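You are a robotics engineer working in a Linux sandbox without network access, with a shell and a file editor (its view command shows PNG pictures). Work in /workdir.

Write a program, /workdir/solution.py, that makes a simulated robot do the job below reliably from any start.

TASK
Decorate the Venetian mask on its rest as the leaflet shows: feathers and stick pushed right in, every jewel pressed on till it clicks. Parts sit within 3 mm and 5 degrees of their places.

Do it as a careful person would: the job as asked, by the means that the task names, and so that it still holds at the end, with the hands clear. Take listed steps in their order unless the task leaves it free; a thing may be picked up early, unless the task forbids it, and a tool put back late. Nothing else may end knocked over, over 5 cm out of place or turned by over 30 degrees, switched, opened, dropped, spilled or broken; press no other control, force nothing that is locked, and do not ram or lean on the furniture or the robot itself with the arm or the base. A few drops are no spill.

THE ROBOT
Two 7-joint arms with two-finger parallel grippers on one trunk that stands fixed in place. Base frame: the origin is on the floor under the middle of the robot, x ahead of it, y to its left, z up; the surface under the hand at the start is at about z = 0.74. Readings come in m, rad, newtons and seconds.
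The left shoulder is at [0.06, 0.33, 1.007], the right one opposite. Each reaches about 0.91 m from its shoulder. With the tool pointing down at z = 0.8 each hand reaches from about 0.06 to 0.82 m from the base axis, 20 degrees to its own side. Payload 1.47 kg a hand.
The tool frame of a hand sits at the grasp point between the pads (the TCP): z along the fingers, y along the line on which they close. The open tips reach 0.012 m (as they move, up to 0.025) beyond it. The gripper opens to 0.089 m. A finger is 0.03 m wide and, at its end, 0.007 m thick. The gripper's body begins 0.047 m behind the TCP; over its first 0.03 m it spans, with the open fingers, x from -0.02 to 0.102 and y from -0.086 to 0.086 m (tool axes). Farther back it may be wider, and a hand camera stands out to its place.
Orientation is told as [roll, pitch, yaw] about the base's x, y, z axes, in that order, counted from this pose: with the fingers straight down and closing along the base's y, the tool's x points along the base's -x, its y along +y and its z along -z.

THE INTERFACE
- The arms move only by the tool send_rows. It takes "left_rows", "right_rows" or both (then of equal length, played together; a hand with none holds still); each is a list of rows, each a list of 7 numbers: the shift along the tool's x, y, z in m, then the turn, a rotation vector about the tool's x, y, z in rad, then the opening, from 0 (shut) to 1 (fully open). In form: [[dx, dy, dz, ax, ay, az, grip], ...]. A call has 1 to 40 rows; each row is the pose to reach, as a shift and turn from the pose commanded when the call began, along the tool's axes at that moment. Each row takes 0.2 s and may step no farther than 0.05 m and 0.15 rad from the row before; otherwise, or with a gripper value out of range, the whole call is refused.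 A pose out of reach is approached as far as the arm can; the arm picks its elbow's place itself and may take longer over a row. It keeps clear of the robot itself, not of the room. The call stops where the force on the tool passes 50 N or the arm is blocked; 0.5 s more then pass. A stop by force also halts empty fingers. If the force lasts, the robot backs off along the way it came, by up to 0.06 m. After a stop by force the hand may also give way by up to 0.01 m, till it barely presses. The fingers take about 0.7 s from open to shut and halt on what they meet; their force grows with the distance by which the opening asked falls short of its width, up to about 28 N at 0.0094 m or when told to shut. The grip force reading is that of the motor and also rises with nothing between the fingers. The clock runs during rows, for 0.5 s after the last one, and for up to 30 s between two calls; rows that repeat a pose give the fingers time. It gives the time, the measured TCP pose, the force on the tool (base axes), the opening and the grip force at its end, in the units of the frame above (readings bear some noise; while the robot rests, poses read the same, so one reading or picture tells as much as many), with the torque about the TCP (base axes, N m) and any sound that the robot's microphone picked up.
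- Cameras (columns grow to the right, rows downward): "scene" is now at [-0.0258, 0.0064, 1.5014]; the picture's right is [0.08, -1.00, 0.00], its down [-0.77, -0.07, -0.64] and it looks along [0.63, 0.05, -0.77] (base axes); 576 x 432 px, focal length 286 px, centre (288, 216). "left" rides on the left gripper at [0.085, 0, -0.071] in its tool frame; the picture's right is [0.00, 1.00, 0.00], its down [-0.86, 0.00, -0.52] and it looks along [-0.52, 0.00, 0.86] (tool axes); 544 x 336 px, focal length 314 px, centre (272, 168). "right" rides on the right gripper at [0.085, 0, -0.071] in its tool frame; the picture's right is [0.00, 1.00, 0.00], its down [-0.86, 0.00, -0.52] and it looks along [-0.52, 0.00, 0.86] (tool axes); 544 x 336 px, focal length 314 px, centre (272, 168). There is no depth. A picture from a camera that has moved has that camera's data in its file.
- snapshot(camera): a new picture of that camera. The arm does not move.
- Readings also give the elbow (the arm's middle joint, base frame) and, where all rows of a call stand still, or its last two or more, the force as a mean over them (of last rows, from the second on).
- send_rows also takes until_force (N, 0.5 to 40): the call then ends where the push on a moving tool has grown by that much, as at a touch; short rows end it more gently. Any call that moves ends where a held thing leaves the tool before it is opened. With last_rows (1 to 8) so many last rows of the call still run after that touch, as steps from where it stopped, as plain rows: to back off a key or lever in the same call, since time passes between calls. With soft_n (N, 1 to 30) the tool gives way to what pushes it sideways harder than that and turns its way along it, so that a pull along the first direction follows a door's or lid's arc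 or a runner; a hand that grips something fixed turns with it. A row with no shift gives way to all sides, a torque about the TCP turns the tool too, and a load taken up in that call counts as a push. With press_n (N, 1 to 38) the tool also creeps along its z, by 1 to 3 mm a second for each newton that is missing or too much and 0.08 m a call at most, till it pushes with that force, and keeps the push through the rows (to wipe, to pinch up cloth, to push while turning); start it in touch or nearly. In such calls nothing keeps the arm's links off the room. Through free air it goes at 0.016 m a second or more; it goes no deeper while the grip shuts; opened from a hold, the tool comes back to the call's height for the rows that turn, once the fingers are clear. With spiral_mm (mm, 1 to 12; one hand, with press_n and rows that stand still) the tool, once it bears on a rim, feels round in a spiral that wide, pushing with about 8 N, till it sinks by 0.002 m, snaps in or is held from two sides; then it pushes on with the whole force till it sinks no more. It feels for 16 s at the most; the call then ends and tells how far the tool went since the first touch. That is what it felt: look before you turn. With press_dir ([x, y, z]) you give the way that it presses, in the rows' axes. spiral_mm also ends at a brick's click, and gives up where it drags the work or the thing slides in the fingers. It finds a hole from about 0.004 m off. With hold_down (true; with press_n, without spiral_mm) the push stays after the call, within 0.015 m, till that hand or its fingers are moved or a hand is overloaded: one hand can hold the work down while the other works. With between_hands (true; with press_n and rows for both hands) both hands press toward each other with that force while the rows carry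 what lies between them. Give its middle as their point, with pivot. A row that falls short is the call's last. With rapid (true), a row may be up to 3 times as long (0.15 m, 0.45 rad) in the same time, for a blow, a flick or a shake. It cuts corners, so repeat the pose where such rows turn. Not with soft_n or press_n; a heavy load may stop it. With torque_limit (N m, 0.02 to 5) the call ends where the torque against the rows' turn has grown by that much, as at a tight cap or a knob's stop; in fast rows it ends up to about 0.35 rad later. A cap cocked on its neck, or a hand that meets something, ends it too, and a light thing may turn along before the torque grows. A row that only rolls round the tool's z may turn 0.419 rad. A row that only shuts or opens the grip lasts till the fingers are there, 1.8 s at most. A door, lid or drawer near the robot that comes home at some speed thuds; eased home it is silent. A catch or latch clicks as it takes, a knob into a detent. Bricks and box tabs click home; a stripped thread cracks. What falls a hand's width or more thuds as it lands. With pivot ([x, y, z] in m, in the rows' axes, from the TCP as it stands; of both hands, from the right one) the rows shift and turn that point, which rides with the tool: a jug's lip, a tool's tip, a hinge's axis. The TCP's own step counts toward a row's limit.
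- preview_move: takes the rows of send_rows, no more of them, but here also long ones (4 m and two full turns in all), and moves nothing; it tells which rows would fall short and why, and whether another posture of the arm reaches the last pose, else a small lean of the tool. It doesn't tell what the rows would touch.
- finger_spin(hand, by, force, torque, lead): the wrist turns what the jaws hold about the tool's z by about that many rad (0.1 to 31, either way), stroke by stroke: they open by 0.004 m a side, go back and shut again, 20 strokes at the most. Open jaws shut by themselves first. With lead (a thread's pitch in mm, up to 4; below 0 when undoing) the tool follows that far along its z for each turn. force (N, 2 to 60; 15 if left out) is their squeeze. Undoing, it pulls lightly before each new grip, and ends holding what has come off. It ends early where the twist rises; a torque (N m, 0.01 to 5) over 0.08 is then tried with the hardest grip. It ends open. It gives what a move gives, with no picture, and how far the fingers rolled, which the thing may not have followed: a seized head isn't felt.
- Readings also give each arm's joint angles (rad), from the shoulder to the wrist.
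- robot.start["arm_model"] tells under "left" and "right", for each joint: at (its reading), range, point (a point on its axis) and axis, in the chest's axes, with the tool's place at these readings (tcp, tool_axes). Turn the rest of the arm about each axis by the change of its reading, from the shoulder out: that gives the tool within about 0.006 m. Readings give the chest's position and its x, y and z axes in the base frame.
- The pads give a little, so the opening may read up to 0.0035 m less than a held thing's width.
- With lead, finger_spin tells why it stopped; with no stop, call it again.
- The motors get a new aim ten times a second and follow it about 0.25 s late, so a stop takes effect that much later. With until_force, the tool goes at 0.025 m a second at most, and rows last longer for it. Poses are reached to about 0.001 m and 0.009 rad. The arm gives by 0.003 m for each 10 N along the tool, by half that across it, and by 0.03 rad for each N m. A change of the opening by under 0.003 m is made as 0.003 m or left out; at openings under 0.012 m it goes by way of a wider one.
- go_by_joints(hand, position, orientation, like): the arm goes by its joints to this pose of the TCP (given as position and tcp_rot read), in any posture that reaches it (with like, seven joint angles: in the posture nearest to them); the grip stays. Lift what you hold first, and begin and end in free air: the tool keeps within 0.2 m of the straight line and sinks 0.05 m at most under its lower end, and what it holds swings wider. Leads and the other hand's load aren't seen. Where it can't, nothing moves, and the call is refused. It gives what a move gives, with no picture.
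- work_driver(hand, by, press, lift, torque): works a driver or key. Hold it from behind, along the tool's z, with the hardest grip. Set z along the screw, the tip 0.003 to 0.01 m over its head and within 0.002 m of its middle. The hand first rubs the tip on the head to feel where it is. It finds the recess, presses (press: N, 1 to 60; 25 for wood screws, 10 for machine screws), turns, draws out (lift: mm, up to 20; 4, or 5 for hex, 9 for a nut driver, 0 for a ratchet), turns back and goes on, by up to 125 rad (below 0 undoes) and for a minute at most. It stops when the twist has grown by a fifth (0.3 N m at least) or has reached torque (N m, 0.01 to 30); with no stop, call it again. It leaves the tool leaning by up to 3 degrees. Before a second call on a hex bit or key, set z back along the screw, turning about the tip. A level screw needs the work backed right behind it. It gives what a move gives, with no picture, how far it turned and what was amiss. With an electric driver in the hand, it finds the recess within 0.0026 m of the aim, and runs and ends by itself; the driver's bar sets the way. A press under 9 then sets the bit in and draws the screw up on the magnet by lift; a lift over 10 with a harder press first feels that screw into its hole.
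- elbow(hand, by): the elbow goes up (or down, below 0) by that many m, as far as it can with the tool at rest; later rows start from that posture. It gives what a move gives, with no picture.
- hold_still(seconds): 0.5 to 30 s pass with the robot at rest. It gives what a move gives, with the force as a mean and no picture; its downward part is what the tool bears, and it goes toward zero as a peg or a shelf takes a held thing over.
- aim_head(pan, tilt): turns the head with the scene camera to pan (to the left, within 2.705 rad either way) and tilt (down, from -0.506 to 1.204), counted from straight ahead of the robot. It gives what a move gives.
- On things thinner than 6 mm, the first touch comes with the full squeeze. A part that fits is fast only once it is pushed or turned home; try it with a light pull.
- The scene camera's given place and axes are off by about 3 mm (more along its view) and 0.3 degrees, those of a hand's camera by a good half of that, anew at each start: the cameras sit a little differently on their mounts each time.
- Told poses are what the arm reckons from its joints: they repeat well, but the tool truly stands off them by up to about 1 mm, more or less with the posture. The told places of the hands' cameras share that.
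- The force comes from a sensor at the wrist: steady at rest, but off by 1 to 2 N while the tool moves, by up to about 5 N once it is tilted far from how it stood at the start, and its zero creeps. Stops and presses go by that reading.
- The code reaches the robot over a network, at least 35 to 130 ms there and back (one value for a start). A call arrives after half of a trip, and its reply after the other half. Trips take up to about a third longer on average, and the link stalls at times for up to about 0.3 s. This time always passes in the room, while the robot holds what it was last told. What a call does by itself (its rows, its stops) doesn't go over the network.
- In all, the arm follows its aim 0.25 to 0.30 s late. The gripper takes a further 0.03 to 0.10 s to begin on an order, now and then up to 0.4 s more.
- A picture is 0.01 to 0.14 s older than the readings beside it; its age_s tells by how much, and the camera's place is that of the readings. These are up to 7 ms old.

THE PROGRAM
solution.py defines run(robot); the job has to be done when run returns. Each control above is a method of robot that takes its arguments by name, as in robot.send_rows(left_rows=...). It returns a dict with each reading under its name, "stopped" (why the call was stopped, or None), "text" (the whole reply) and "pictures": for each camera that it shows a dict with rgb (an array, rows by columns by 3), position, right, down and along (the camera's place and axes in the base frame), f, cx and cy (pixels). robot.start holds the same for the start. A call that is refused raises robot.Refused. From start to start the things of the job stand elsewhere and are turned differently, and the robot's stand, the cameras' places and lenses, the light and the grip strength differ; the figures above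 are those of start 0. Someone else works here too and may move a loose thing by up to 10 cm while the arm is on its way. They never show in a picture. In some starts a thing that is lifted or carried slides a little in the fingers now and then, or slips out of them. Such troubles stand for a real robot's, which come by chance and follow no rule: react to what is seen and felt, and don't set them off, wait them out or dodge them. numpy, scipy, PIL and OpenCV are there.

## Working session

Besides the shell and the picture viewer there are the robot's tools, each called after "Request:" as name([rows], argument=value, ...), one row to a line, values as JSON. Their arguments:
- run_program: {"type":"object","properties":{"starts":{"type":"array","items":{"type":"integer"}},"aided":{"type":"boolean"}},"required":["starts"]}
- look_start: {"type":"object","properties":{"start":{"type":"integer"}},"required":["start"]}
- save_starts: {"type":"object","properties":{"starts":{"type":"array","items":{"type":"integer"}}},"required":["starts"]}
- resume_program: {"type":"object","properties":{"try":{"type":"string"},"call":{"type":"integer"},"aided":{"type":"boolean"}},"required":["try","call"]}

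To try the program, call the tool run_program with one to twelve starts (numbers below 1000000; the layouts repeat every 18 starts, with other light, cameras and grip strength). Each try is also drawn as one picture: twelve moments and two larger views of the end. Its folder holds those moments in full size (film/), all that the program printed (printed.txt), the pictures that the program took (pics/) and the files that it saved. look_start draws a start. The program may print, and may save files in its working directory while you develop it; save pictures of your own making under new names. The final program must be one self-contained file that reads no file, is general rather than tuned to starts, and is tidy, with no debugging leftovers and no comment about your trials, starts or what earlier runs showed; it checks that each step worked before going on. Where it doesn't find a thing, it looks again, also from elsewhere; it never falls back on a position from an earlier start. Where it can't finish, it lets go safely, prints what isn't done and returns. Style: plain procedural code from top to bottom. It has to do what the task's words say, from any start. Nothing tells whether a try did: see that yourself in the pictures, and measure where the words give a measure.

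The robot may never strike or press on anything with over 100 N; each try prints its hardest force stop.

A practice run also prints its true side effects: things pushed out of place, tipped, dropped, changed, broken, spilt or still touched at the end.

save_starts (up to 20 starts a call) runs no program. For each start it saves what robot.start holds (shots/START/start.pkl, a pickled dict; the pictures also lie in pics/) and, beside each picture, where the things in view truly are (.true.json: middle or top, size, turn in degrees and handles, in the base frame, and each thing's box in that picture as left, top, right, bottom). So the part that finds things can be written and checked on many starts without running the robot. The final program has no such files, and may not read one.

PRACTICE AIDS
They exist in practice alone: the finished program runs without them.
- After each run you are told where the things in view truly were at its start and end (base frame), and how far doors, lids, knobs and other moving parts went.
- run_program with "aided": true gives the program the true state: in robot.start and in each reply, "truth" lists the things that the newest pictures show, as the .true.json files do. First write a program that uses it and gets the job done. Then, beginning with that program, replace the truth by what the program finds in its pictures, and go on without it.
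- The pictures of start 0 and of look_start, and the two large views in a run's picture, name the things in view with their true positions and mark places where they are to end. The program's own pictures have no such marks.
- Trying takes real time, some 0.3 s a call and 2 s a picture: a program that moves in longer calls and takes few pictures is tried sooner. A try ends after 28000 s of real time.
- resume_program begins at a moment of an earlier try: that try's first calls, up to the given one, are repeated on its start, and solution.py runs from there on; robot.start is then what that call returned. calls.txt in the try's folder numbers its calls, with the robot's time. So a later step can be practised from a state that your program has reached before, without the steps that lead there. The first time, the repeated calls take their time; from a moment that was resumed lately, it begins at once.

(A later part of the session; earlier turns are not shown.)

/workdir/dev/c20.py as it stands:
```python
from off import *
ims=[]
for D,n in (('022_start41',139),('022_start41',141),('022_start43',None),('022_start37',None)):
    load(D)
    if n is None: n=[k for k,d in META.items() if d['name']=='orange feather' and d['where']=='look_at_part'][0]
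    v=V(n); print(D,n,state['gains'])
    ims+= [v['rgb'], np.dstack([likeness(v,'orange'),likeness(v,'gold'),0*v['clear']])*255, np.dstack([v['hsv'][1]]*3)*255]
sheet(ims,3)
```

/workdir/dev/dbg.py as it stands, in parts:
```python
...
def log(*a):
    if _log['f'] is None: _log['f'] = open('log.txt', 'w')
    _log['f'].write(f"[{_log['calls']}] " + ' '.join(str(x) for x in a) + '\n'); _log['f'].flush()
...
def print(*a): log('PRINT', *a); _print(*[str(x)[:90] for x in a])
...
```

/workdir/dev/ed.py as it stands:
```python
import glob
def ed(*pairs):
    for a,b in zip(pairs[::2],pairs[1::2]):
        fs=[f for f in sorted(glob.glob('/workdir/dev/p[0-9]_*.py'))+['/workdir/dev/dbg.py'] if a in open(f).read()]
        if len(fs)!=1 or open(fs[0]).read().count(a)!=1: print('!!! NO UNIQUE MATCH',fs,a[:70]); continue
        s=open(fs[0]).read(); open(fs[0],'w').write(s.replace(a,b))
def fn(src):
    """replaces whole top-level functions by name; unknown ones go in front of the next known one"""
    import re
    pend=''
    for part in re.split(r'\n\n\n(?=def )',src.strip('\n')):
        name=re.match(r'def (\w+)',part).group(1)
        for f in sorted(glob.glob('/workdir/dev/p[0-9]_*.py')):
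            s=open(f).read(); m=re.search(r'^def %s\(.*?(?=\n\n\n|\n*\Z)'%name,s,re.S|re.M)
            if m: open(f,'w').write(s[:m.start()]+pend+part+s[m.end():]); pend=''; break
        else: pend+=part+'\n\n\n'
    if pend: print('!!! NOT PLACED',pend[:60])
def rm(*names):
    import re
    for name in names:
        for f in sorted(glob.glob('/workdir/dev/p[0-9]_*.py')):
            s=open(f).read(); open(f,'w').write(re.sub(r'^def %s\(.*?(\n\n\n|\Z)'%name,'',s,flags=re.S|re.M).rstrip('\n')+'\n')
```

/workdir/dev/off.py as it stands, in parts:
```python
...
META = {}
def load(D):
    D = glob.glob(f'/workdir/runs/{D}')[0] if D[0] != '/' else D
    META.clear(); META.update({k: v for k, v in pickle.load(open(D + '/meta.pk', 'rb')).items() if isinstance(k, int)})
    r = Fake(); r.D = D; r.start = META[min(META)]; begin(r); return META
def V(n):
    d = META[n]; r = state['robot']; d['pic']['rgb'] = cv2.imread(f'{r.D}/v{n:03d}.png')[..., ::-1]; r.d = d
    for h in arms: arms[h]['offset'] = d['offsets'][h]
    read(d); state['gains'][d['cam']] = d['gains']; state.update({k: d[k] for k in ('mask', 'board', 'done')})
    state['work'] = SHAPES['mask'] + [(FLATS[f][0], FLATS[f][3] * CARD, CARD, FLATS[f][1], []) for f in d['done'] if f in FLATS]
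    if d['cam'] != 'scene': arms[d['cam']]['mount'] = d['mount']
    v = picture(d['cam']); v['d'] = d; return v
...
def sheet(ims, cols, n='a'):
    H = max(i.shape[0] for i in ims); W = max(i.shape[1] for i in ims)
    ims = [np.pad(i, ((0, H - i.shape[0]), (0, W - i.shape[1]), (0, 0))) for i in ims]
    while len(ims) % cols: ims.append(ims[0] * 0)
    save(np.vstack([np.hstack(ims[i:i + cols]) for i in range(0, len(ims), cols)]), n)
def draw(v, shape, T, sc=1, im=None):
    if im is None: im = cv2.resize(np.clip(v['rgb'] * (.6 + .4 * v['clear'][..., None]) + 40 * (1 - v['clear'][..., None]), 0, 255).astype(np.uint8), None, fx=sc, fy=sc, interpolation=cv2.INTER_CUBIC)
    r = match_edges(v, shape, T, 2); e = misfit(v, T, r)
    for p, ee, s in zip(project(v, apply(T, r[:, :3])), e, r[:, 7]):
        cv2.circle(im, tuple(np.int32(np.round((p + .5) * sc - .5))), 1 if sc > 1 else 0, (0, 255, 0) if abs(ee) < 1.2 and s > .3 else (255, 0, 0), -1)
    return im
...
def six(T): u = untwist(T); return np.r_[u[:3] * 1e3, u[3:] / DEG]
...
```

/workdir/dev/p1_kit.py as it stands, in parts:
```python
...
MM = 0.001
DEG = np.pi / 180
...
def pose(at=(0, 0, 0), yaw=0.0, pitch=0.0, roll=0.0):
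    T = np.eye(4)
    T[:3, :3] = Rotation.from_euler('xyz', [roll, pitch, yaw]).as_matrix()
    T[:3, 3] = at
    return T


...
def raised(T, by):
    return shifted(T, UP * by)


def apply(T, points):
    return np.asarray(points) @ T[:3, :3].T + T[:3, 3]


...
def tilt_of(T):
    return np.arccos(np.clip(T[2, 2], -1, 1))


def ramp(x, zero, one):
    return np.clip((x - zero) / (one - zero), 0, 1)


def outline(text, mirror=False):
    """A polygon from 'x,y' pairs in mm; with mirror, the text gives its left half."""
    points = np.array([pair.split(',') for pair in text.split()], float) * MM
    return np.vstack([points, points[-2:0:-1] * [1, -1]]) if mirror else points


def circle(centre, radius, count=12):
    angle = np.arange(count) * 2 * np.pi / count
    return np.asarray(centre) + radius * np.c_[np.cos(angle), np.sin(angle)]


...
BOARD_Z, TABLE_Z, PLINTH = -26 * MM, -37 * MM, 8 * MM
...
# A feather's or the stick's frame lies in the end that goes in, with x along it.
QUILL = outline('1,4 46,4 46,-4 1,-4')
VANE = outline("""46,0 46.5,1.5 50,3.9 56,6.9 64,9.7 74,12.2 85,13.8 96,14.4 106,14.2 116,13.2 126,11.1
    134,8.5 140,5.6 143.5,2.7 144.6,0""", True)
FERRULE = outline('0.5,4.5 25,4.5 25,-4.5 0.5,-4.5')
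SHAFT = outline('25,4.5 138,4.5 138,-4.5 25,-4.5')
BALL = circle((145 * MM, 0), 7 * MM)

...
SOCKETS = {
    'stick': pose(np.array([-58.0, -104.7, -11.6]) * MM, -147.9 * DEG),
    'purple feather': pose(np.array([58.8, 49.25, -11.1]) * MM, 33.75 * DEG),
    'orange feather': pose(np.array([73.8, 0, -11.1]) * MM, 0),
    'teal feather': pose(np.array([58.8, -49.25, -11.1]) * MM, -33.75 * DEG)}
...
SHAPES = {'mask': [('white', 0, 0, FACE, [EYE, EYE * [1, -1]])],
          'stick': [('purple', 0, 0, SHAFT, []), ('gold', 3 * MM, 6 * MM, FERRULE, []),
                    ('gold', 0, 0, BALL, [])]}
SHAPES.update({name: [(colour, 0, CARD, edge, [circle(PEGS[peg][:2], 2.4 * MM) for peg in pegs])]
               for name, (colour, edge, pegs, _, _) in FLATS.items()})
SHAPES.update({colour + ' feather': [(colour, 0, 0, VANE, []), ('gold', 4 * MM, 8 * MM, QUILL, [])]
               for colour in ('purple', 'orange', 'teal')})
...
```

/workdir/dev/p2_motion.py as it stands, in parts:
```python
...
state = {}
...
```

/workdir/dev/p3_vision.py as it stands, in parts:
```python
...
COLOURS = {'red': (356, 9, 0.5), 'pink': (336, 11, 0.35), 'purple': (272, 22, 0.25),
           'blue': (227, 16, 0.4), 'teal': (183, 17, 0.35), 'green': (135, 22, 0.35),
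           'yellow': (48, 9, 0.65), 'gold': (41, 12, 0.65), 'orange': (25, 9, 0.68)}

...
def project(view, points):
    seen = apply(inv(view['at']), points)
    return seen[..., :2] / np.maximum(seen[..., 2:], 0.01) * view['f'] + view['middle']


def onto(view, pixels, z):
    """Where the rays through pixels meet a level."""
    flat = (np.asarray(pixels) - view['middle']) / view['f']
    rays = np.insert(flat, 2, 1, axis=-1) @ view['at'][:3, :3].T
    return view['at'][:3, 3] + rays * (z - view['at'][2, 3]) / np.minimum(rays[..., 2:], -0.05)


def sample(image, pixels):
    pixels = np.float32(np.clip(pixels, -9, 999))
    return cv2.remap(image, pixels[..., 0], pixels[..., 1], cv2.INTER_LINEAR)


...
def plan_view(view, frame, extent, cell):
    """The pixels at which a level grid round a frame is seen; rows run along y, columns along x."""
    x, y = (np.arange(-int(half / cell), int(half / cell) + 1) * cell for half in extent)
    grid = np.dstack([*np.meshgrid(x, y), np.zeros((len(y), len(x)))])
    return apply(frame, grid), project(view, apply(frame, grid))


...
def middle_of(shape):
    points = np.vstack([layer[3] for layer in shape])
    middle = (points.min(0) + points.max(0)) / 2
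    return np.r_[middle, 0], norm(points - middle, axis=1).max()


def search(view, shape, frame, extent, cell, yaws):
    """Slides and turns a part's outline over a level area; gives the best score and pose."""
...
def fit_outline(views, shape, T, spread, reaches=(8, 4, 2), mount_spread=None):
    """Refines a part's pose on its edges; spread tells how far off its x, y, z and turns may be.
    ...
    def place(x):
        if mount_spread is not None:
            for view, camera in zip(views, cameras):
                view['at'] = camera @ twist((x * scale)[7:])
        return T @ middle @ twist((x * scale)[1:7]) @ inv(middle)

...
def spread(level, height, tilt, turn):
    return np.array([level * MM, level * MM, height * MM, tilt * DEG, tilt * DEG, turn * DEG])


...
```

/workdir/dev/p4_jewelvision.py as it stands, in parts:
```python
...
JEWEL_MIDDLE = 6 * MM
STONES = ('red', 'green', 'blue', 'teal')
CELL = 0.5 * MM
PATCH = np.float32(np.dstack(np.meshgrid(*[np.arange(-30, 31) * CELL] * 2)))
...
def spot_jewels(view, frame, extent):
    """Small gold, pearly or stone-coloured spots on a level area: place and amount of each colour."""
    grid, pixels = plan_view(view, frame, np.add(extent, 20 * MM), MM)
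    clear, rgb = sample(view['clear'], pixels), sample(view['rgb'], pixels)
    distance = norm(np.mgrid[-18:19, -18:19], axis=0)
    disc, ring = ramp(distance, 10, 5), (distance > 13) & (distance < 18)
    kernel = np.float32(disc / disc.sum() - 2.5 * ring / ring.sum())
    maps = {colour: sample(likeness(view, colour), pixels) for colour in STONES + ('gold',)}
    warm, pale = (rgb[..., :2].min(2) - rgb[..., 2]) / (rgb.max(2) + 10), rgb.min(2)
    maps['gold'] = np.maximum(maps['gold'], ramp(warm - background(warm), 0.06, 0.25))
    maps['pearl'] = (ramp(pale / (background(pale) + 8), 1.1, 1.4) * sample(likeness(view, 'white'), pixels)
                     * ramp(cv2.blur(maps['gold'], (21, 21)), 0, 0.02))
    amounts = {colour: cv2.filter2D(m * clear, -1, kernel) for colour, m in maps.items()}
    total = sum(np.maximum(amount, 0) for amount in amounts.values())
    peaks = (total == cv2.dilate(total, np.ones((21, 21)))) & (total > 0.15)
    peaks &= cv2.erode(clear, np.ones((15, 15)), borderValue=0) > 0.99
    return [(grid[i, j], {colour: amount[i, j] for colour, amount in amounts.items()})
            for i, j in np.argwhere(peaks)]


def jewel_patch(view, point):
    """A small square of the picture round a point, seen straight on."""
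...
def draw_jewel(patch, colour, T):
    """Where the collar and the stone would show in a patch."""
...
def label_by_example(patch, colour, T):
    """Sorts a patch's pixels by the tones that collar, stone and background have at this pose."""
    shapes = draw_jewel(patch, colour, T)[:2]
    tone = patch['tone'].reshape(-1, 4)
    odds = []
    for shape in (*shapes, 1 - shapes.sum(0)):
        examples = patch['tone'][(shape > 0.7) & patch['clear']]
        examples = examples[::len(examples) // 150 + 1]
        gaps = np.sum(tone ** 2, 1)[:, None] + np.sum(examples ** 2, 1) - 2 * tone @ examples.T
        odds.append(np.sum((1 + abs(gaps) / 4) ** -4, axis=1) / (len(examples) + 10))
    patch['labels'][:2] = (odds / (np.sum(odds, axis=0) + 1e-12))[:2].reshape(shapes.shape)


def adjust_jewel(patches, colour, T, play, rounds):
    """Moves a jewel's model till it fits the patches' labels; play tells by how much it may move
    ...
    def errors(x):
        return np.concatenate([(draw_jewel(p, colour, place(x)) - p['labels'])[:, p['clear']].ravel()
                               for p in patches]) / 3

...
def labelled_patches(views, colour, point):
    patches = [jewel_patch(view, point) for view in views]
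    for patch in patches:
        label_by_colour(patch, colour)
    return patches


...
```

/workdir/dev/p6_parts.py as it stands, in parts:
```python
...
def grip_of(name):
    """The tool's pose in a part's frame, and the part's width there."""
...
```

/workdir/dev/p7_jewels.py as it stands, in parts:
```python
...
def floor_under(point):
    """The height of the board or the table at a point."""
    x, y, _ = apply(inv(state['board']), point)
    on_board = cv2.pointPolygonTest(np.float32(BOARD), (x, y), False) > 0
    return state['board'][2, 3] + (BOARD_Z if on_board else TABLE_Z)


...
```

View /workdir/pics/m1.png

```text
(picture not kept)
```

```bash
cd /workdir/dev; cat > e1.py <<'E'
from ed import *
fn('''
def likeness(view, colour):
    """How well each pixel fits a colour, from 0 to 1."""
    if colour in view:
        return view[colour]
    hue, saturation, value = cv2.split(cv2.cvtColor(view['rgb'], cv2.COLOR_RGB2HSV))
    if colour == 'white':
        bright = np.percentile(value, 80)
        fit = ramp(saturation, 0.28, 0.14) * ramp(value, 0.35 * bright, 0.6 * bright)
    else:
        middle, width, least = COLOURS[colour]
        fit = (ramp(abs((hue - middle + 180) % 360 - 180), 1.4 * width, 0.8 * width)
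               * ramp(saturation, least - 0.09, least + 0.09) * ramp(value, 8, 20))
    if colour == 'gold':  # Where it mirrors the lamp, it is pale yellow.
        glare = ramp(value / np.median(value), 1.25, 1.4) * ramp(abs(hue - 54), 14, 10)
        fit = np.maximum(fit, glare * ramp(saturation, 0.06, 0.12))
    if colour == 'orange':  # Shadows on the board have the same hue.
        fit *= ramp(value / (cv2.dilate(value * fit, np.ones((25, 25))) + 1), 0.6, 0.75)
    view[colour] = np.float32(fit)
    return view[colour]
''')
E
python3 e1.py; python3 c20.py >/dev/null; cat > c25.py <<'E'
from off import *
ims=[]
for s,name in ((41,'orange feather'),(43,'orange feather'),(40,'teal feather'),(46,'purple feather'),(50,'stick')):
    load(f'022_start{s}'); ks=[k for k,d in META.items() if d['name']==name and d['where']=='look_at_part'][-2:]
    vs=[V(k) for k in ks]; x,y={'o':(76,-262),'t':(21,-206),'p':(129.6,-206),'s':(-143.5,-235.5)}[name[0]]
    T=state['board']@pose(np.array([x,y,-12])*MM,-np.pi/2)
    T,sh=fit_outline(vs[1:],SHAPES[name],T,spread(1,.01,.01,1)); print(six(inv(state['board'])@T),sh)
    for v in vs:
        im=draw(v,SHAPES[name],T,4); c=project(v,apply(T,[(0,0,0),(.15,0,0)])).mean(0)*4; x0=int(c[0]-170); y0=max(0,int(c[1]-400)); ims.append(im[y0:y0+800,x0:x0+340])
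sheet(ims,5,'b')
E
python3 c25.py
```

```text
[  75.41 -262.23  -12.     -0.     -0.    -90.05] 0.94
[  75.32 -263.6   -12.     -0.     -0.    -89.95] 0.905940594059406
[  21.63 -206.57  -12.     -0.     -0.    -89.94] 0.95
[ 129.76 -206.46  -12.     -0.     -0.    -89.93] 0.955
[-143.38 -235.07  -12.     -0.      0.    -89.85] 0.5576036866359447Traceback (most recent call last):
  File "/workdir/dev/c20.py", line 7, in <module>
    ims+= [v['rgb'], np.dstack([likeness(v,'orange'),likeness(v,'gold'),0*v['clear']])*255, np.dstack([v['hsv'][1]]*3)*255]
                                                                                                       ~^^^^^^^
KeyError: 'hsv'
```

View /workdir/pics/b.png

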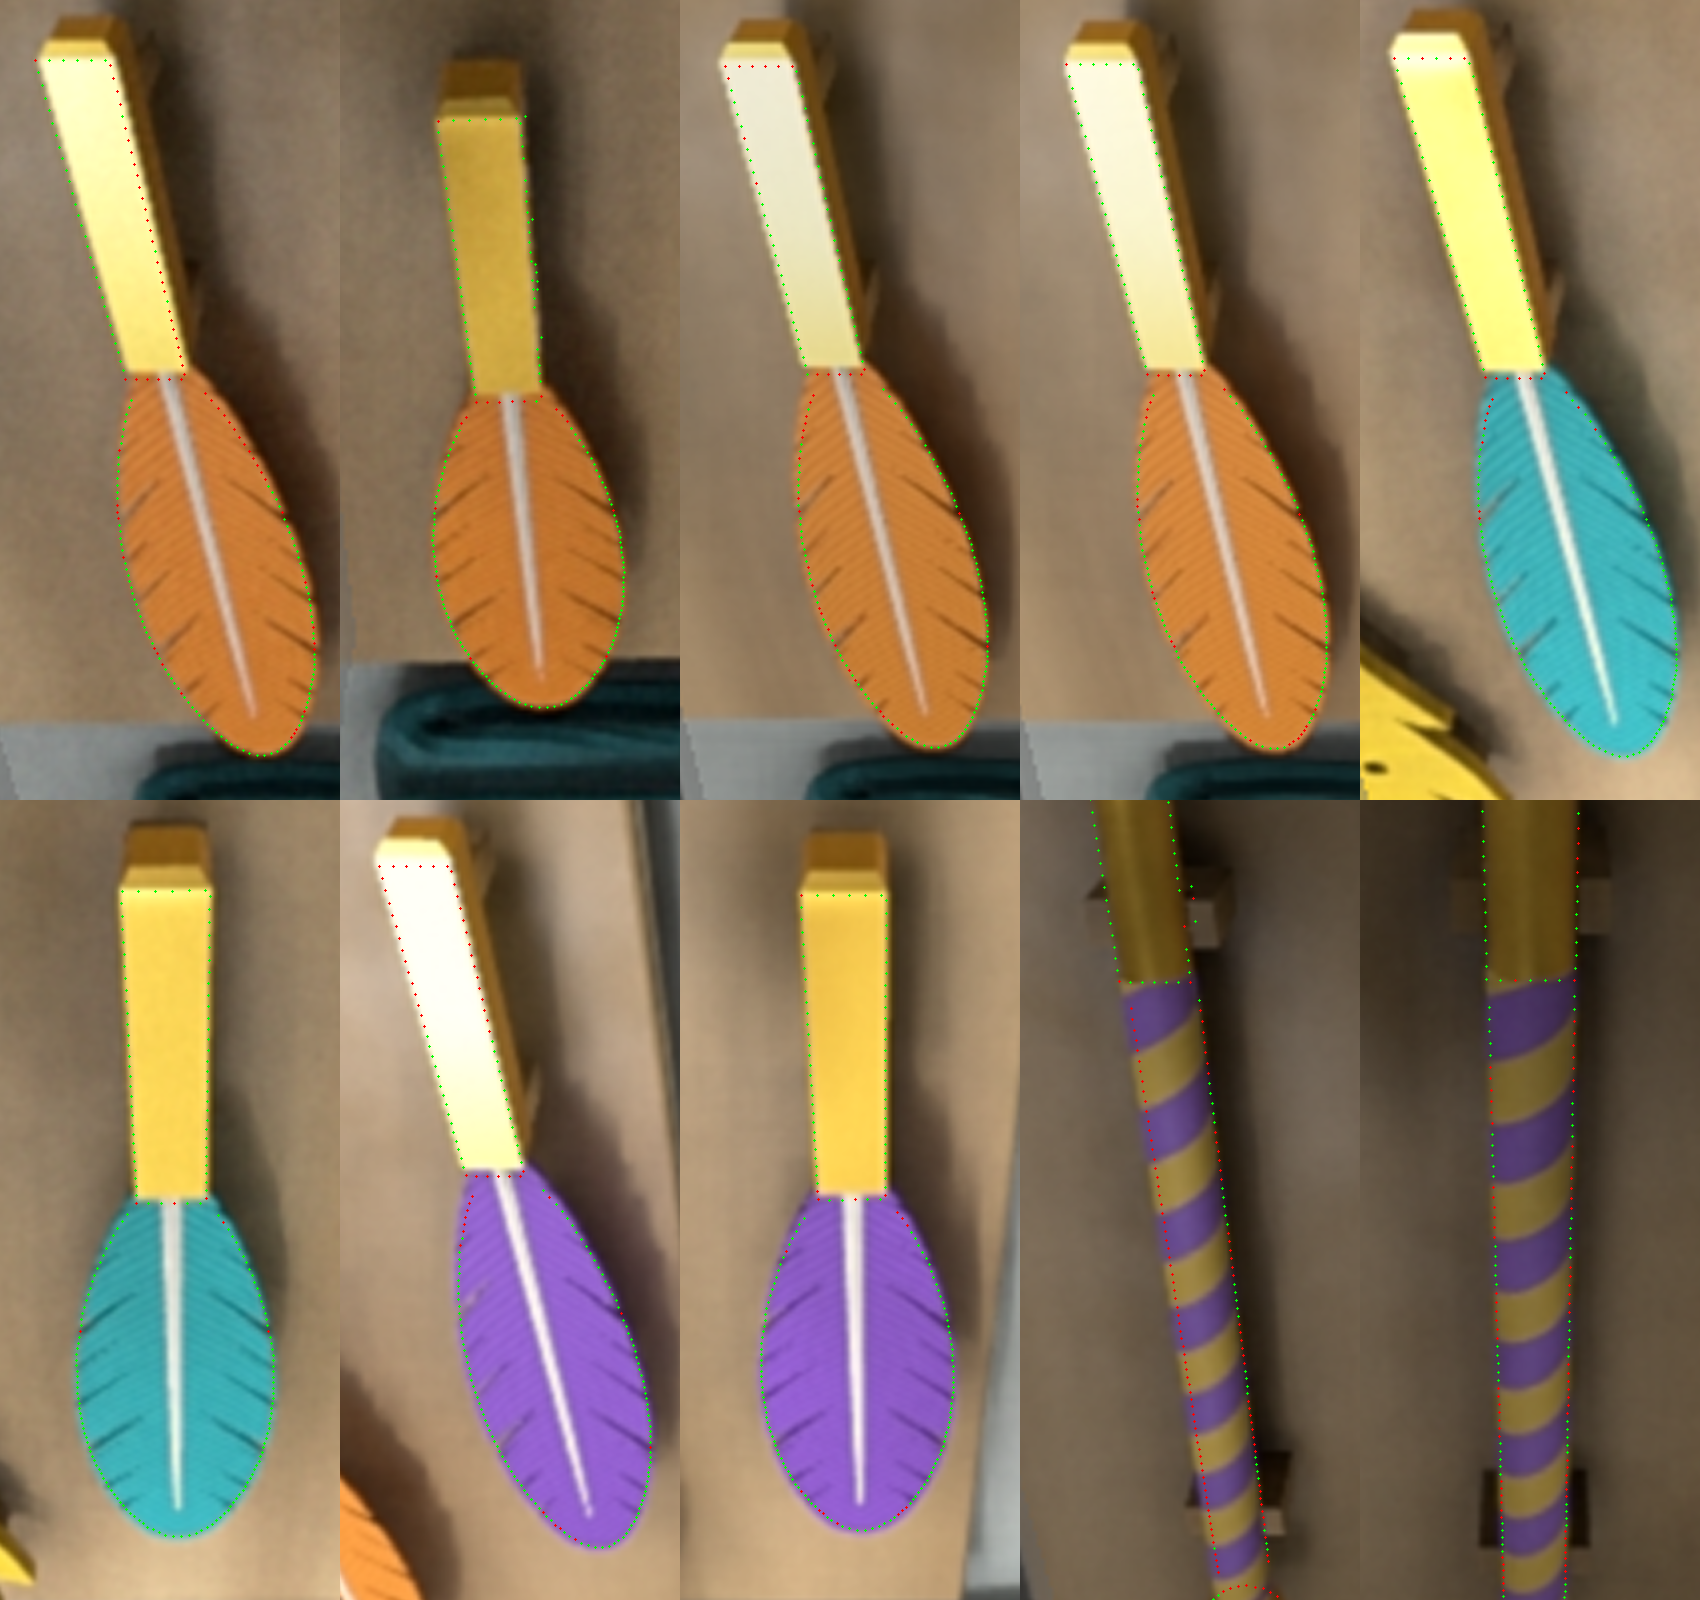

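```bash
cd /workdir/dev; cat > e2.py <<'E'
from ed import *
ed("""    if colour == 'gold':  # Where it mirrors the lamp, it is pale yellow.
        glare = ramp(value / np.median(value), 1.25, 1.4) * ramp(abs(hue - 54), 14, 10)
        fit = np.maximum(fit, glare * ramp(saturation, 0.06, 0.12))
""","""    if colour == 'quill':  # Where it mirrors the lamp, it is pale yellow or white.
        pale = ramp(abs(hue - 54), 14, 10) * ramp(saturation, 0.04, 0.1) + ramp(view['rgb'].min(2), 220, 235)
        fit = np.maximum(fit, np.minimum(pale, 1) * ramp(value / np.median(value), 1.2, 1.35))
""","'gold': (41, 12, 0.65), 'orange': (25, 9, 0.68)}","'orange': (25, 9, 0.68),\n           'gold': (41, 12, 0.65), 'quill': (43, 11, 0.62)}",
"('gold', 4 * MM, 8 * MM, QUILL, [])","('quill', 4 * MM, 8 * MM, QUILL, [])",
"'1,4 46,4 46,-4 1,-4'","'1.2,4 45,4 45,-4 1.2,-4'",
"46,0 46.5,1.5 50,3.9 56,6.9 64,9.7 74,12.2 85,13.8 96,14.4 106,14.2 116,13.2 126,11.1\n    134,8.5 140,5.6 143.5,2.7 144.6,0",
"44,0 44,1.5 50,4.8 56,7.4 64,10 74,12.4 85,13.9 96,14.5 106,14.3 116,13.3 126,11.2\n    134,8.6 140,5.8 143.8,2.9 145.2,0")
E
python3 e2.py; cat > b5.py <<'E'
from off import *
import collections
R=collections.defaultdict(list); rng=np.random.default_rng(0)
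for s in (37,40,41,43,46,48,49,50):
  load(f'022_start{s}')
  for name in SOCKETS:
    ks=[k for k,d in META.items() if d['name']==name and d['where']=='look_at_part'][-2:]
    if len(ks)<2 or ks[1]-ks[0]!=2: continue
    vs=[V(k) for k in ks]; x,y={'o':(76,-262),'t':(21,-206),'p':(129.6,-206),'s':(-143.5,-235.5)}[name[0]]
    shape=SHAPES[name]; T0=state['board']@pose(np.array([x,y,-12])*MM,-np.pi/2)
    T0,sh=fit_outline(vs[1:],shape,T0,spread(1,.01,.01,1),(4,2))
    play = spread(3, 5, 3, 3) * [1, 1, 1, 0.01, 1, 1]
    for dz in (0,6,-6,10):
        T=raised(T0,dz*MM)
        T = search(vs[0], shape, T @ pose(middle_of(shape)[0]), (0.02, 0.02), 1.5 * MM, np.arange(-9, 10, 3) * DEG)[1]
        T, s1 = fit_outline(vs[:1], shape, T, play * [1, 1, 0.4, 0.3, 0.3, 1])
        T,s2 = fit_outline(vs, shape, T, play, (12,8, 4, 2, 2))
        R[name[0]=='s',dz].append(np.r_[six(inv(T0)@T),s1,s2])
    for k,d in META.items():
        if d['name']==name and d['where']=='sight' and k>ks[1]:
            v=V(k); H=v['tool']@inv(grip_of(name)[0])
            T,sh=fit_outline([v],shape,H,np.array([MM, 0.3 * MM, MM, 0.01 * DEG, 2 * DEG, 0.2 * DEG]),(12,6,3,2)); R['sight',name[0]].append(np.r_[six(inv(H)@T),sh]); break
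for k,v in R.items(): print(k,len(v),np.mean(v,0),np.std(v,0),np.min(v,0)[6:])
E
python3 b5.py
```

```text
(True, 0) 8 [ 0.55 -0.   -2.16 -0.   -1.7   0.01  0.49  0.5 ] [0.22 0.06 0.6  0.   0.2  0.05 0.02 0.02] [0.46 0.48]
(True, 6) 8 [ 0.5   0.01 -2.02 -0.01 -1.67  0.01  0.47  0.5 ] [0.23 0.05 0.62 0.   0.2  0.05 0.02 0.02] [0.43 0.47]
(True, -6) 8 [ 0.6  -0.02 -2.26 -0.   -1.71  0.02  0.48  0.5 ] [0.23 0.06 0.57 0.   0.19 0.06 0.03 0.02] [0.43 0.48]
(True, 10) 8 [ 0.47  0.03 -1.96 -0.01 -1.67 -0.    0.48  0.5 ] [0.24 0.04 0.65 0.   0.19 0.04 0.02 0.02] [0.45 0.47]
('sight', 's') 8 [ 0.74 -0.04 -0.69  0.   -0.49  0.01  0.82] [0.21 0.09 0.56 0.   0.34 0.03 0.1 ] [0.57]
(False, 0) 22 [-0.3  -0.05 -0.21 -0.   -0.34  0.05  0.96  0.96] [0.92 0.1  1.08 0.   0.34 0.06 0.05 0.02] [0.78 0.87]
(False, 6) 22 [-0.36 -0.05 -0.16 -0.   -0.33  0.05  0.96  0.96] [0.9  0.1  1.07 0.   0.33 0.06 0.04 0.03] [0.8  0.88]
(False, -6) 22 [-0.22 -0.06 -0.28  0.   -0.35  0.05  0.95  0.96] [0.94 0.1  1.09 0.   0.34 0.06 0.04 0.02] [0.78 0.88]
(False, 10) 22 [-0.42 -0.04 -0.11 -0.   -0.32  0.05  0.94  0.97] [0.89 0.1  1.06 0.   0.33 0.06 0.03 0.03] [0.81 0.87]
('sight', 'p') 8 [-0.21 -0.02  0.   -0.    0.18 -0.    0.94] [0.17 0.09 0.6  0.   0.81 0.03 0.07] [0.85]
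('sight', 'o') 7 [-0.51 -0.02  0.   -0.    0.66  0.    0.93] [0.5  0.09 0.74 0.   1.36 0.03 0.07] [0.85]
('sight', 't') 7 [-0.14 -0.01 -0.37  0.   -0.2  -0.    0.95] [0.15 0.11 0.31 0.   0.15 0.04 0.07] [0.83]
```

```bash
cd /workdir/dev; cat > b6.py <<'E'
from off import *
D=[]
for s in (37,40,41,43,46,48,49,50):
  load(f'022_start{s}'); name='stick'
  vs=[V(k) for k,d in META.items() if d['name']==name and d['where'] in('look_at_part','sight')][:3]
  D.append((vs,state['board']@pose(np.array([-143.5,-235.5,-12])*MM,-np.pi/2)))
play = spread(3, 5, 3, 3) * [1, 1, 1, 0.01, 1, 1]
def box(a,b,w): return outline(f'{a},{w} {b},{w} {b},{-w} {a},{-w}')
for top,th,w,w2,bx,br in ((3,6,4.5,4.5,145,7),(0,0,4.6,4.6,145,7),(0,0,4.7,4.7,150,7),(1.5,3,4.5,4.5,150,7),(1.5,3,4.5,4.5,148,6.5)):
  shape=[('purple',0,0,box(25,138,w2),[]),('quill',top*MM,th*MM,box(.5,25,w),[]),('quill',0,0,circle((bx*MM,0),br*MM),[])]; R=[]
  for vs,T0 in D:
    T0,sh=fit_outline(vs[1:2],shape,T0,spread(1,.01,.01,1),(8,4,2))
    T,s2=fit_outline(vs[:2],shape,T0,play,(8,4,2,2)); R.append(np.r_[six(inv(T0)@T),s2])
  print(top,w,bx,np.mean(R,0),np.std(R,0))
vs,T0=D[1]; T0,sh=fit_outline(vs[1:2],SHAPES['stick'],T0,spread(1,.01,.01,1),(8,4,2))
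ims=[draw(v,SHAPES['stick'],T,3)[:,500:1000] for v,T in zip(vs,(T0,T0,vs[2]['tool']@inv(grip_of('stick')[0])))]
sheet(ims,3)
E
python3 b6.py
```

```text
3 4.5 145 [ 0.62  0.   -2.09 -0.   -1.44  0.01  0.51] [0.29 0.06 0.76 0.   0.26 0.07 0.02]
0 4.6 145 [ 0.04 -0.02  0.6  -0.   -0.3   0.06  0.52] [0.4  0.08 0.74 0.   0.27 0.07 0.02]
0 4.7 150 [-0.22  0.12  1.33 -0.    0.66 -0.06  0.5 ] [0.25 0.08 0.71 0.   0.22 0.06 0.01]
1.5 4.5 150 [-0.22  0.04 -0.01 -0.    0.22 -0.04  0.51] [0.27 0.07 0.82 0.   0.23 0.05 0.02]
1.5 4.5 148 [-0.5   0.02 -0.37 -0.   -0.44  0.02  0.52] [0.24 0.04 0.73 0.   0.21 0.04 0.02]
```

View /workdir/pics/a.png

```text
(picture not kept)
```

```bash
cd /workdir/dev; cat > e3.py <<'E'
from ed import *
ed("'0.5,4.5 25,4.5 25,-4.5 0.5,-4.5'","'0.5,4.5 26,4.5 26,-4.5 0.5,-4.5'","'25,4.5 138,4.5 138,-4.5 25,-4.5'","'26,4.5 143,4.5 143,-4.5 26,-4.5'","circle((145 * MM, 0), 7 * MM)","circle((149.5 * MM, 0), 7 * MM)",
"""('gold', 3 * MM, 6 * MM, FERRULE, []),
                    ('gold', 0, 0, BALL, [])]}""","""('quill', 1.5 * MM, 3 * MM, FERRULE, []),
                    ('quill', 0, 0, BALL, [])]}""",
"""    warm, pale = (rgb[..., :2].min(2) - rgb[..., 2]) / (rgb.max(2) + 10), rgb.min(2)
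""","""    warm, pale = warmth(rgb), rgb.min(2)
""",
"""return np.concatenate([(draw_jewel(p, colour, place(x)) - p['labels'])[:, p['clear']].ravel()""",
"""return np.concatenate([((draw_jewel(p, colour, place(x)) - p['labels']) * p['weights']).ravel()""")
fn('''
def warmth(rgb):
    return (rgb[..., :2].min(2) - rgb[..., 2]) / (rgb.max(2) + 10)


def background(image, cell=MM):
    """A map without what is no larger than a jewel."""
    bar = np.ones((1, int(21 * MM / cell + 0.5) | 1), np.uint8)
    return np.max([cv2.morphologyEx(image, cv2.MORPH_OPEN, b) for b in (bar, bar.T)], axis=0)


def label_by_colour(patch, colour):
    """Sorts a patch's pixels into collar, stone and hole; a colour counts for nothing where the
    background has it too."""
    view, pixels, light = patch['view'], patch['pixels'], patch['tone'][..., 3]
    warm = warmth(sample(view['rgb'], pixels))
    floor = np.clip(background(warm, CELL), 0, 0.5)
    gold = ramp((warm - floor) / (0.6 - floor), 0.3, 0.55)
    stone = sample(likeness(view, 'white' if colour == 'pearl' else colour), pixels)
    hole = (ramp(light - np.sum(light * gold) / (gold.sum() + 1), -2.5, -4.5)
            * ramp(cv2.blur(gold, (13, 13)), 0.4, 0.6))
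    alike = background(stone, CELL)
    if colour == 'pearl':
        alike = cv2.dilate(alike, np.ones((41, 41)))
    patch['labels'] = np.array([np.maximum(gold, hole), stone, hole])
    patch['weights'] = np.array([ramp(floor, 0.5, 0.4), 1 - alike, ramp(floor, 0.5, 0.4)]) * patch['clear']


def refine_jewel(views, colour, T, play):
    """Gives a jewel's pose, and how well its collar covers the gold in the poorest view."""
    patches = labelled_patches(views, colour, T[:3, 3])
    golds = [patch['labels'][0] * patch['clear'] * (norm(PATCH, axis=2) < 13 * MM) for patch in patches]
    P = adjust_jewel(patches, colour, T, play, 5)[1]
    for _ in range(2):
        for patch in patches:
            label_by_example(patch, colour, P)
        P = adjust_jewel(patches, colour, T, play, 6)[1]
    collars = [draw_jewel(patch, colour, P)[0] * patch['clear'] for patch in patches]
    return P, min(2 * np.minimum(a, b).sum() / (a.sum() + b.sum() + 1) for a, b in zip(golds, collars))


def stone_colour(views, point):
    """The stone's colour; a pearl has none, and neither has a stone that is hidden."""
    patches = [jewel_patch(view, point) for view in views]
    areas = {'pearl': 12}
    for colour in STONES:
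        maps = [sample(likeness(p['view'], colour), p['pixels']) for p in patches]
        areas[colour] = sum((m - background(m, CELL))[norm(PATCH, axis=2) < 11 * MM].sum() for m in maps)
    return max(areas, key=areas.get)


def fit_jewel(views, point):
    """Tries the ways in which a jewel can lie; gives its colour, pose and how well it fits."""
    colour = stone_colour(views, point)
    patches = labelled_patches(views, colour, point)
    ways = [(0, 0, 0), (0, 180, 0)] + [(yaw, 115, 15) for yaw in range(0, 360, 45)]
    fits = [(*adjust_jewel(patches, colour, pose(point, yaw * DEG, tilt * DEG), (5, 5, play, 2 * play), 9), play)
            for yaw, tilt, play in ways]
    state['costs'] = fits[0][0], fits[1][0], min(f[0] for f in fits[2:])
    _, T, play = min(fits, key=lambda fit: fit[0])
    return (colour, *refine_jewel(views, colour, T, (3, 3, play, 2 * play)))
''')
ed("""    patch['labels'][:2] = (odds / (np.sum(odds, axis=0) + 1e-12))[:2].reshape(shapes.shape)
""","""    patch['labels'][:2] = (odds / (np.sum(odds, axis=0) + 1e-12))[:2].reshape(shapes.shape)
    patch['weights'][:2] = patch['clear']
""")
E
python3 e3.py; cat > b7.py <<'E'
from off import *
import re
from multiprocessing import Pool
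def one(D):
    load(D); seen={}; out=[]; rng=np.random.default_rng(1)
    for l in open(D+'/log.txt'):
        m=re.match(r'\[(\d+)\]   jewel \w+ 2 [\d.]+ \(([^)]*)\)',l)
        if not m: continue
        n=int(m[1]); p=np.array(m[2].split(),float)*MM; key=tuple((p[:2]/.012).round())
        seen[key]=seen.get(key,0)+1
        if seen[key]>1: continue
        ks=[k for k in META if k<=n][-2:]; vs=[V(k) for k in ks]; p=apply(state['board'],p)
        L=[t for k in META if n-6<k<n+4 for t in META[k]['truth'] if ('jewel' in t['name'] or 'stud' in t['name']) and norm(t['centre']-p)<.012]
        q=p+np.r_[rng.normal(0,1.5*MM,2),0]; q[2]=floor_under(q)+JEWEL_MIDDLE
        c,J,sh=fit_jewel(vs,q); t=L[0] if L else None
        e=(J[:3,3]-t['centre'])*1e3 if t else None
        plain=t and c in t['name'] and t['tilt']<3 and tilt_of(J)<.1 and sh>.8 and state['costs'][0]<.6*min(state['costs'][1:])
        out.append((plain,f"{D[-2:]} {n} {c} {sh:.2f} tilt {tilt_of(J)/DEG:.0f} {np.round(state['costs'])} z {(J-state['board'])[2,3]*1e3:.0f} "+(f"{t['name'][:5]} {t['tilt']} {e.round(1)}" if t else 'NONE')))
    return out
if __name__=='__main__':
    with Pool(4) as P: R=sum(P.map(one,sorted(glob.glob(f'/workdir/runs/{sys.argv[1]}_*'))),[])
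    print(sum(bool(r[0]) for r in R),'plain'); print('\n'.join(r[1] for r in R if not r[0]))
E
nproc; time OMP_NUM_THREADS=1 python3 b7.py 022
```

```text
2
2 plain
37 353 pearl 0.76 tilt 0 [ 32. 168. 100.] z -20 white 0 [-0.6  0.  -0.7]
37 373 red 0.69 tilt 0 [ 76. 293. 181.] z -20 red j 0 [-0.5 -0.1 -0.8]
37 398 green 0.73 tilt 0 [ 44. 147.  96.] z -19 green 0 [-0.4 -0.   1.1]
37 411 green 0.75 tilt 0 [ 39. 151.  98.] z -30 green 0 [-0.2  0.1  0.6]
37 446 teal 0.15 tilt 120 [173. 117. 112.] z -26 NONE
40 241 pearl 0.93 tilt 133 [87. 26. 13.] z -32 green 128 [-0.5  1.  -0.9]
40 259 pearl 0.92 tilt 134 [137.  29.  25.] z -21 green 128 [-0.6  1.1 -0.9]
40 321 teal 0.87 tilt 88 [140.  83.  26.] z -31 teal  90 [-1.1 -0.1 -1. ]
40 331 pearl 0.00 tilt 0 [132. 167. 137.] z -20 NONE
40 344 pearl 0.00 tilt 105 [144. 165. 134.] z -19 NONE
40 358 pearl 0.00 tilt 0 [121. 166. 123.] z -21 NONE
40 374 pearl 0.13 tilt 93 [120. 110.  87.] z -24 NONE
40 481 pearl 0.58 tilt 113 [194. 101.  98.] z -17 NONE
41 429 red 0.73 tilt 0 [ 75. 295. 188.] z -19 red j 0 [-0.5  1.3  0.9]
41 449 green 0.74 tilt 0 [ 47. 141.  96.] z -18 green 0 [-0.4  1.5  2.4]
41 469 green 0.74 tilt 0 [ 45. 144. 109.] z -19 green 0 [-0.5  1.4  2.1]
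41 494 blue 0.69 tilt 0 [ 42. 167. 102.] z -19 blue  0 [-0.5  1.6  2.1]
41 514 blue 0.69 tilt 0 [ 42. 167. 101.] z -19 blue  0 [-0.4  1.7  2.2]
41 534 blue 0.75 tilt 0 [ 35. 166. 104.] z -30 blue  0 [-0.7  1.5  1.9]
41 538 blue 0.72 tilt 0 [ 35. 167. 100.] z -30 blue  0 [-0.7  1.6  2.3]
41 546 teal 0.94 tilt 132 [191.  44.  11.] z -32 teal  128 [-0.1  1.2  0.3]
41 557 pearl 0.00 tilt 105 [140. 165. 132.] z -22 NONE
41 569 pearl 0.00 tilt 0 [113. 167. 117.] z -21 NONE
41 585 teal 0.18 tilt 112 [169. 104.  98.] z -24 NONE
41 689 pearl 0.00 tilt 0 [116. 167. 119.] z -20 NONE
41 702 pearl 0.39 tilt 108 [187. 134. 125.] z -13 NONE
41 823 pearl 0.00 tilt 105 [141. 164. 137.] z -21 NONE
46 282 pearl 0.77 tilt 0 [  7. 107.  60.] z -31 white 0 [-0.4  0.6 -0.7]
46 295 pearl 0.00 tilt 108 [137. 164. 133.] z -21 NONE
46 305 pearl 0.00 tilt 98 [158. 179. 148.] z -18 NONE
46 312 teal 0.73 tilt 0 [ 33. 165.  82.] z -19 NONE
46 323 red 0.73 tilt 0 [ 68. 296. 179.] z -19 red j 0 [-0.4 -0.1 -0.7]
46 331 pearl 0.18 tilt 99 [140. 111. 100.] z -25 NONE
46 361 green 0.72 tilt 0 [ 56. 130. 121.] z -19 green 0 [0.  0.1 1.1]
46 390 pearl 0.77 tilt 0 [  8. 107.  61.] z -31 white 0 [-0.5  0.2 -0.7]
46 427 pearl 0.00 tilt 0 [114. 167. 120.] z -21 NONE
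46 496 blue 0.58 tilt 0 [ 51. 167. 114.] z -19 blue  0 [-0.4  0.4  0.5]
49 303 pearl 0.93 tilt 127 [94. 24. 13.] z -30 blue  128 [-0.5 -1.1  0.5]
49 320 blue 0.94 tilt 130 [185.  30.  17.] z -21 blue  128 [-0.7 -1.  -0.7]
49 324 pearl 0.75 tilt 0 [ 10. 112.  65.] z -19 white 0 [-0.3 -0.5  0.1]
49 344 red 0.69 tilt 0 [ 79. 305. 186.] z -19 red j 0 [-0.6 -0.7 -0. ]
49 369 green 0.72 tilt 0 [ 45. 145.  92.] z -19 green 0 [-0.8 -0.6  0.8]
49 389 green 0.70 tilt 0 [ 44. 148. 100.] z -19 green 0 [-0.7 -0.9  1. ]
49 414 blue 0.64 tilt 0 [ 44. 171. 113.] z -19 blue  0 [-0.7 -0.9  0.9]
49 434 blue 0.58 tilt 0 [ 44. 173. 111.] z -19 blue  0 [-0.9 -0.6  0.6]
49 454 blue 0.61 tilt 0 [ 43. 174. 112.] z -19 blue  0 [-0.8 -1.   1. ]
49 523 blue 0.94 tilt 132 [192.  46.  13.] z -20 blue  128 [-1.1 -1.9 -1.4]
49 553 blue 0.94 tilt 131 [202.  46.  14.] z -20 blue  128 [-0.  -0.7 -1.3]
50 233 pearl 0.94 tilt 121 [72. 46.  6.] z -32 white 117 [-0.3  1.  -0.7]
50 251 pearl 0.92 tilt 129 [201.  50.  23.] z -20 white 118 [0.3 1.6 0.3]
50 266 pearl 0.91 tilt 118 [214.  52.  25.] z -19 white 118 [-0.1  0.6  0.9]
50 311 pearl 0.91 tilt 116 [205.  57.  34.] z -19 white 118 [0.3 0.6 0.8]
50 356 pearl 0.92 tilt 116 [203.  59.  38.] z -20 white 118 [-0.1  1.3  0.4]
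50 379 pearl 0.91 tilt 116 [186.  56.  33.] z -20 white 118 [-0.2  1.1  0.1]
real	0m13.456s
user	0m25.028s
sys	0m0.260s
```

```bash
cd /workdir/dev; cat > c26.py <<'E'
from off import *
def clutter(view, frame, extent):
    grid, pixels = plan_view(view, frame, extent, 2 * MM)
    hue, saturation, value = cv2.split(cv2.cvtColor(sample(cv2.blur(view['rgb'],(3,3)), pixels), cv2.COLOR_RGB2HSV))
    usual = cv2.medianBlur(np.uint8(np.clip(value, 0, 255)), 11)
    bare = (abs(hue - 32) < 12) & (abs(saturation - 0.39) < 0.24) & (abs(value - usual) < 0.09 * usual + 2)
    return grid, bare, sample(view['clear'], pixels) > .99, sample(view['rgb'], pixels)
ims=[]
for s,n in ((48,166),(48,256),(41,400),(41,429),(37,349),(50,229),(40,237),(46,278),(49,299),(43,85),(50,251),(46,323)):
    load(f'022_start{s}'); v=V(n); z=state['board'][2,3]+BOARD_Z
    g,b,c,rgb=clutter(v,pose(onto(v,v['middle'],z)),(.16,.26))
    rgb[~b&c]=rgb[~b&c]*.4+[0,0,150]; rgb[~c]*=.3
    ims.append(cv2.resize(rgb.transpose(1,0,2)[::-1,::-1],None,fx=2,fy=2,interpolation=0))
sheet(ims,3)
E
python3 c26.py
```

```text
(no output)
```

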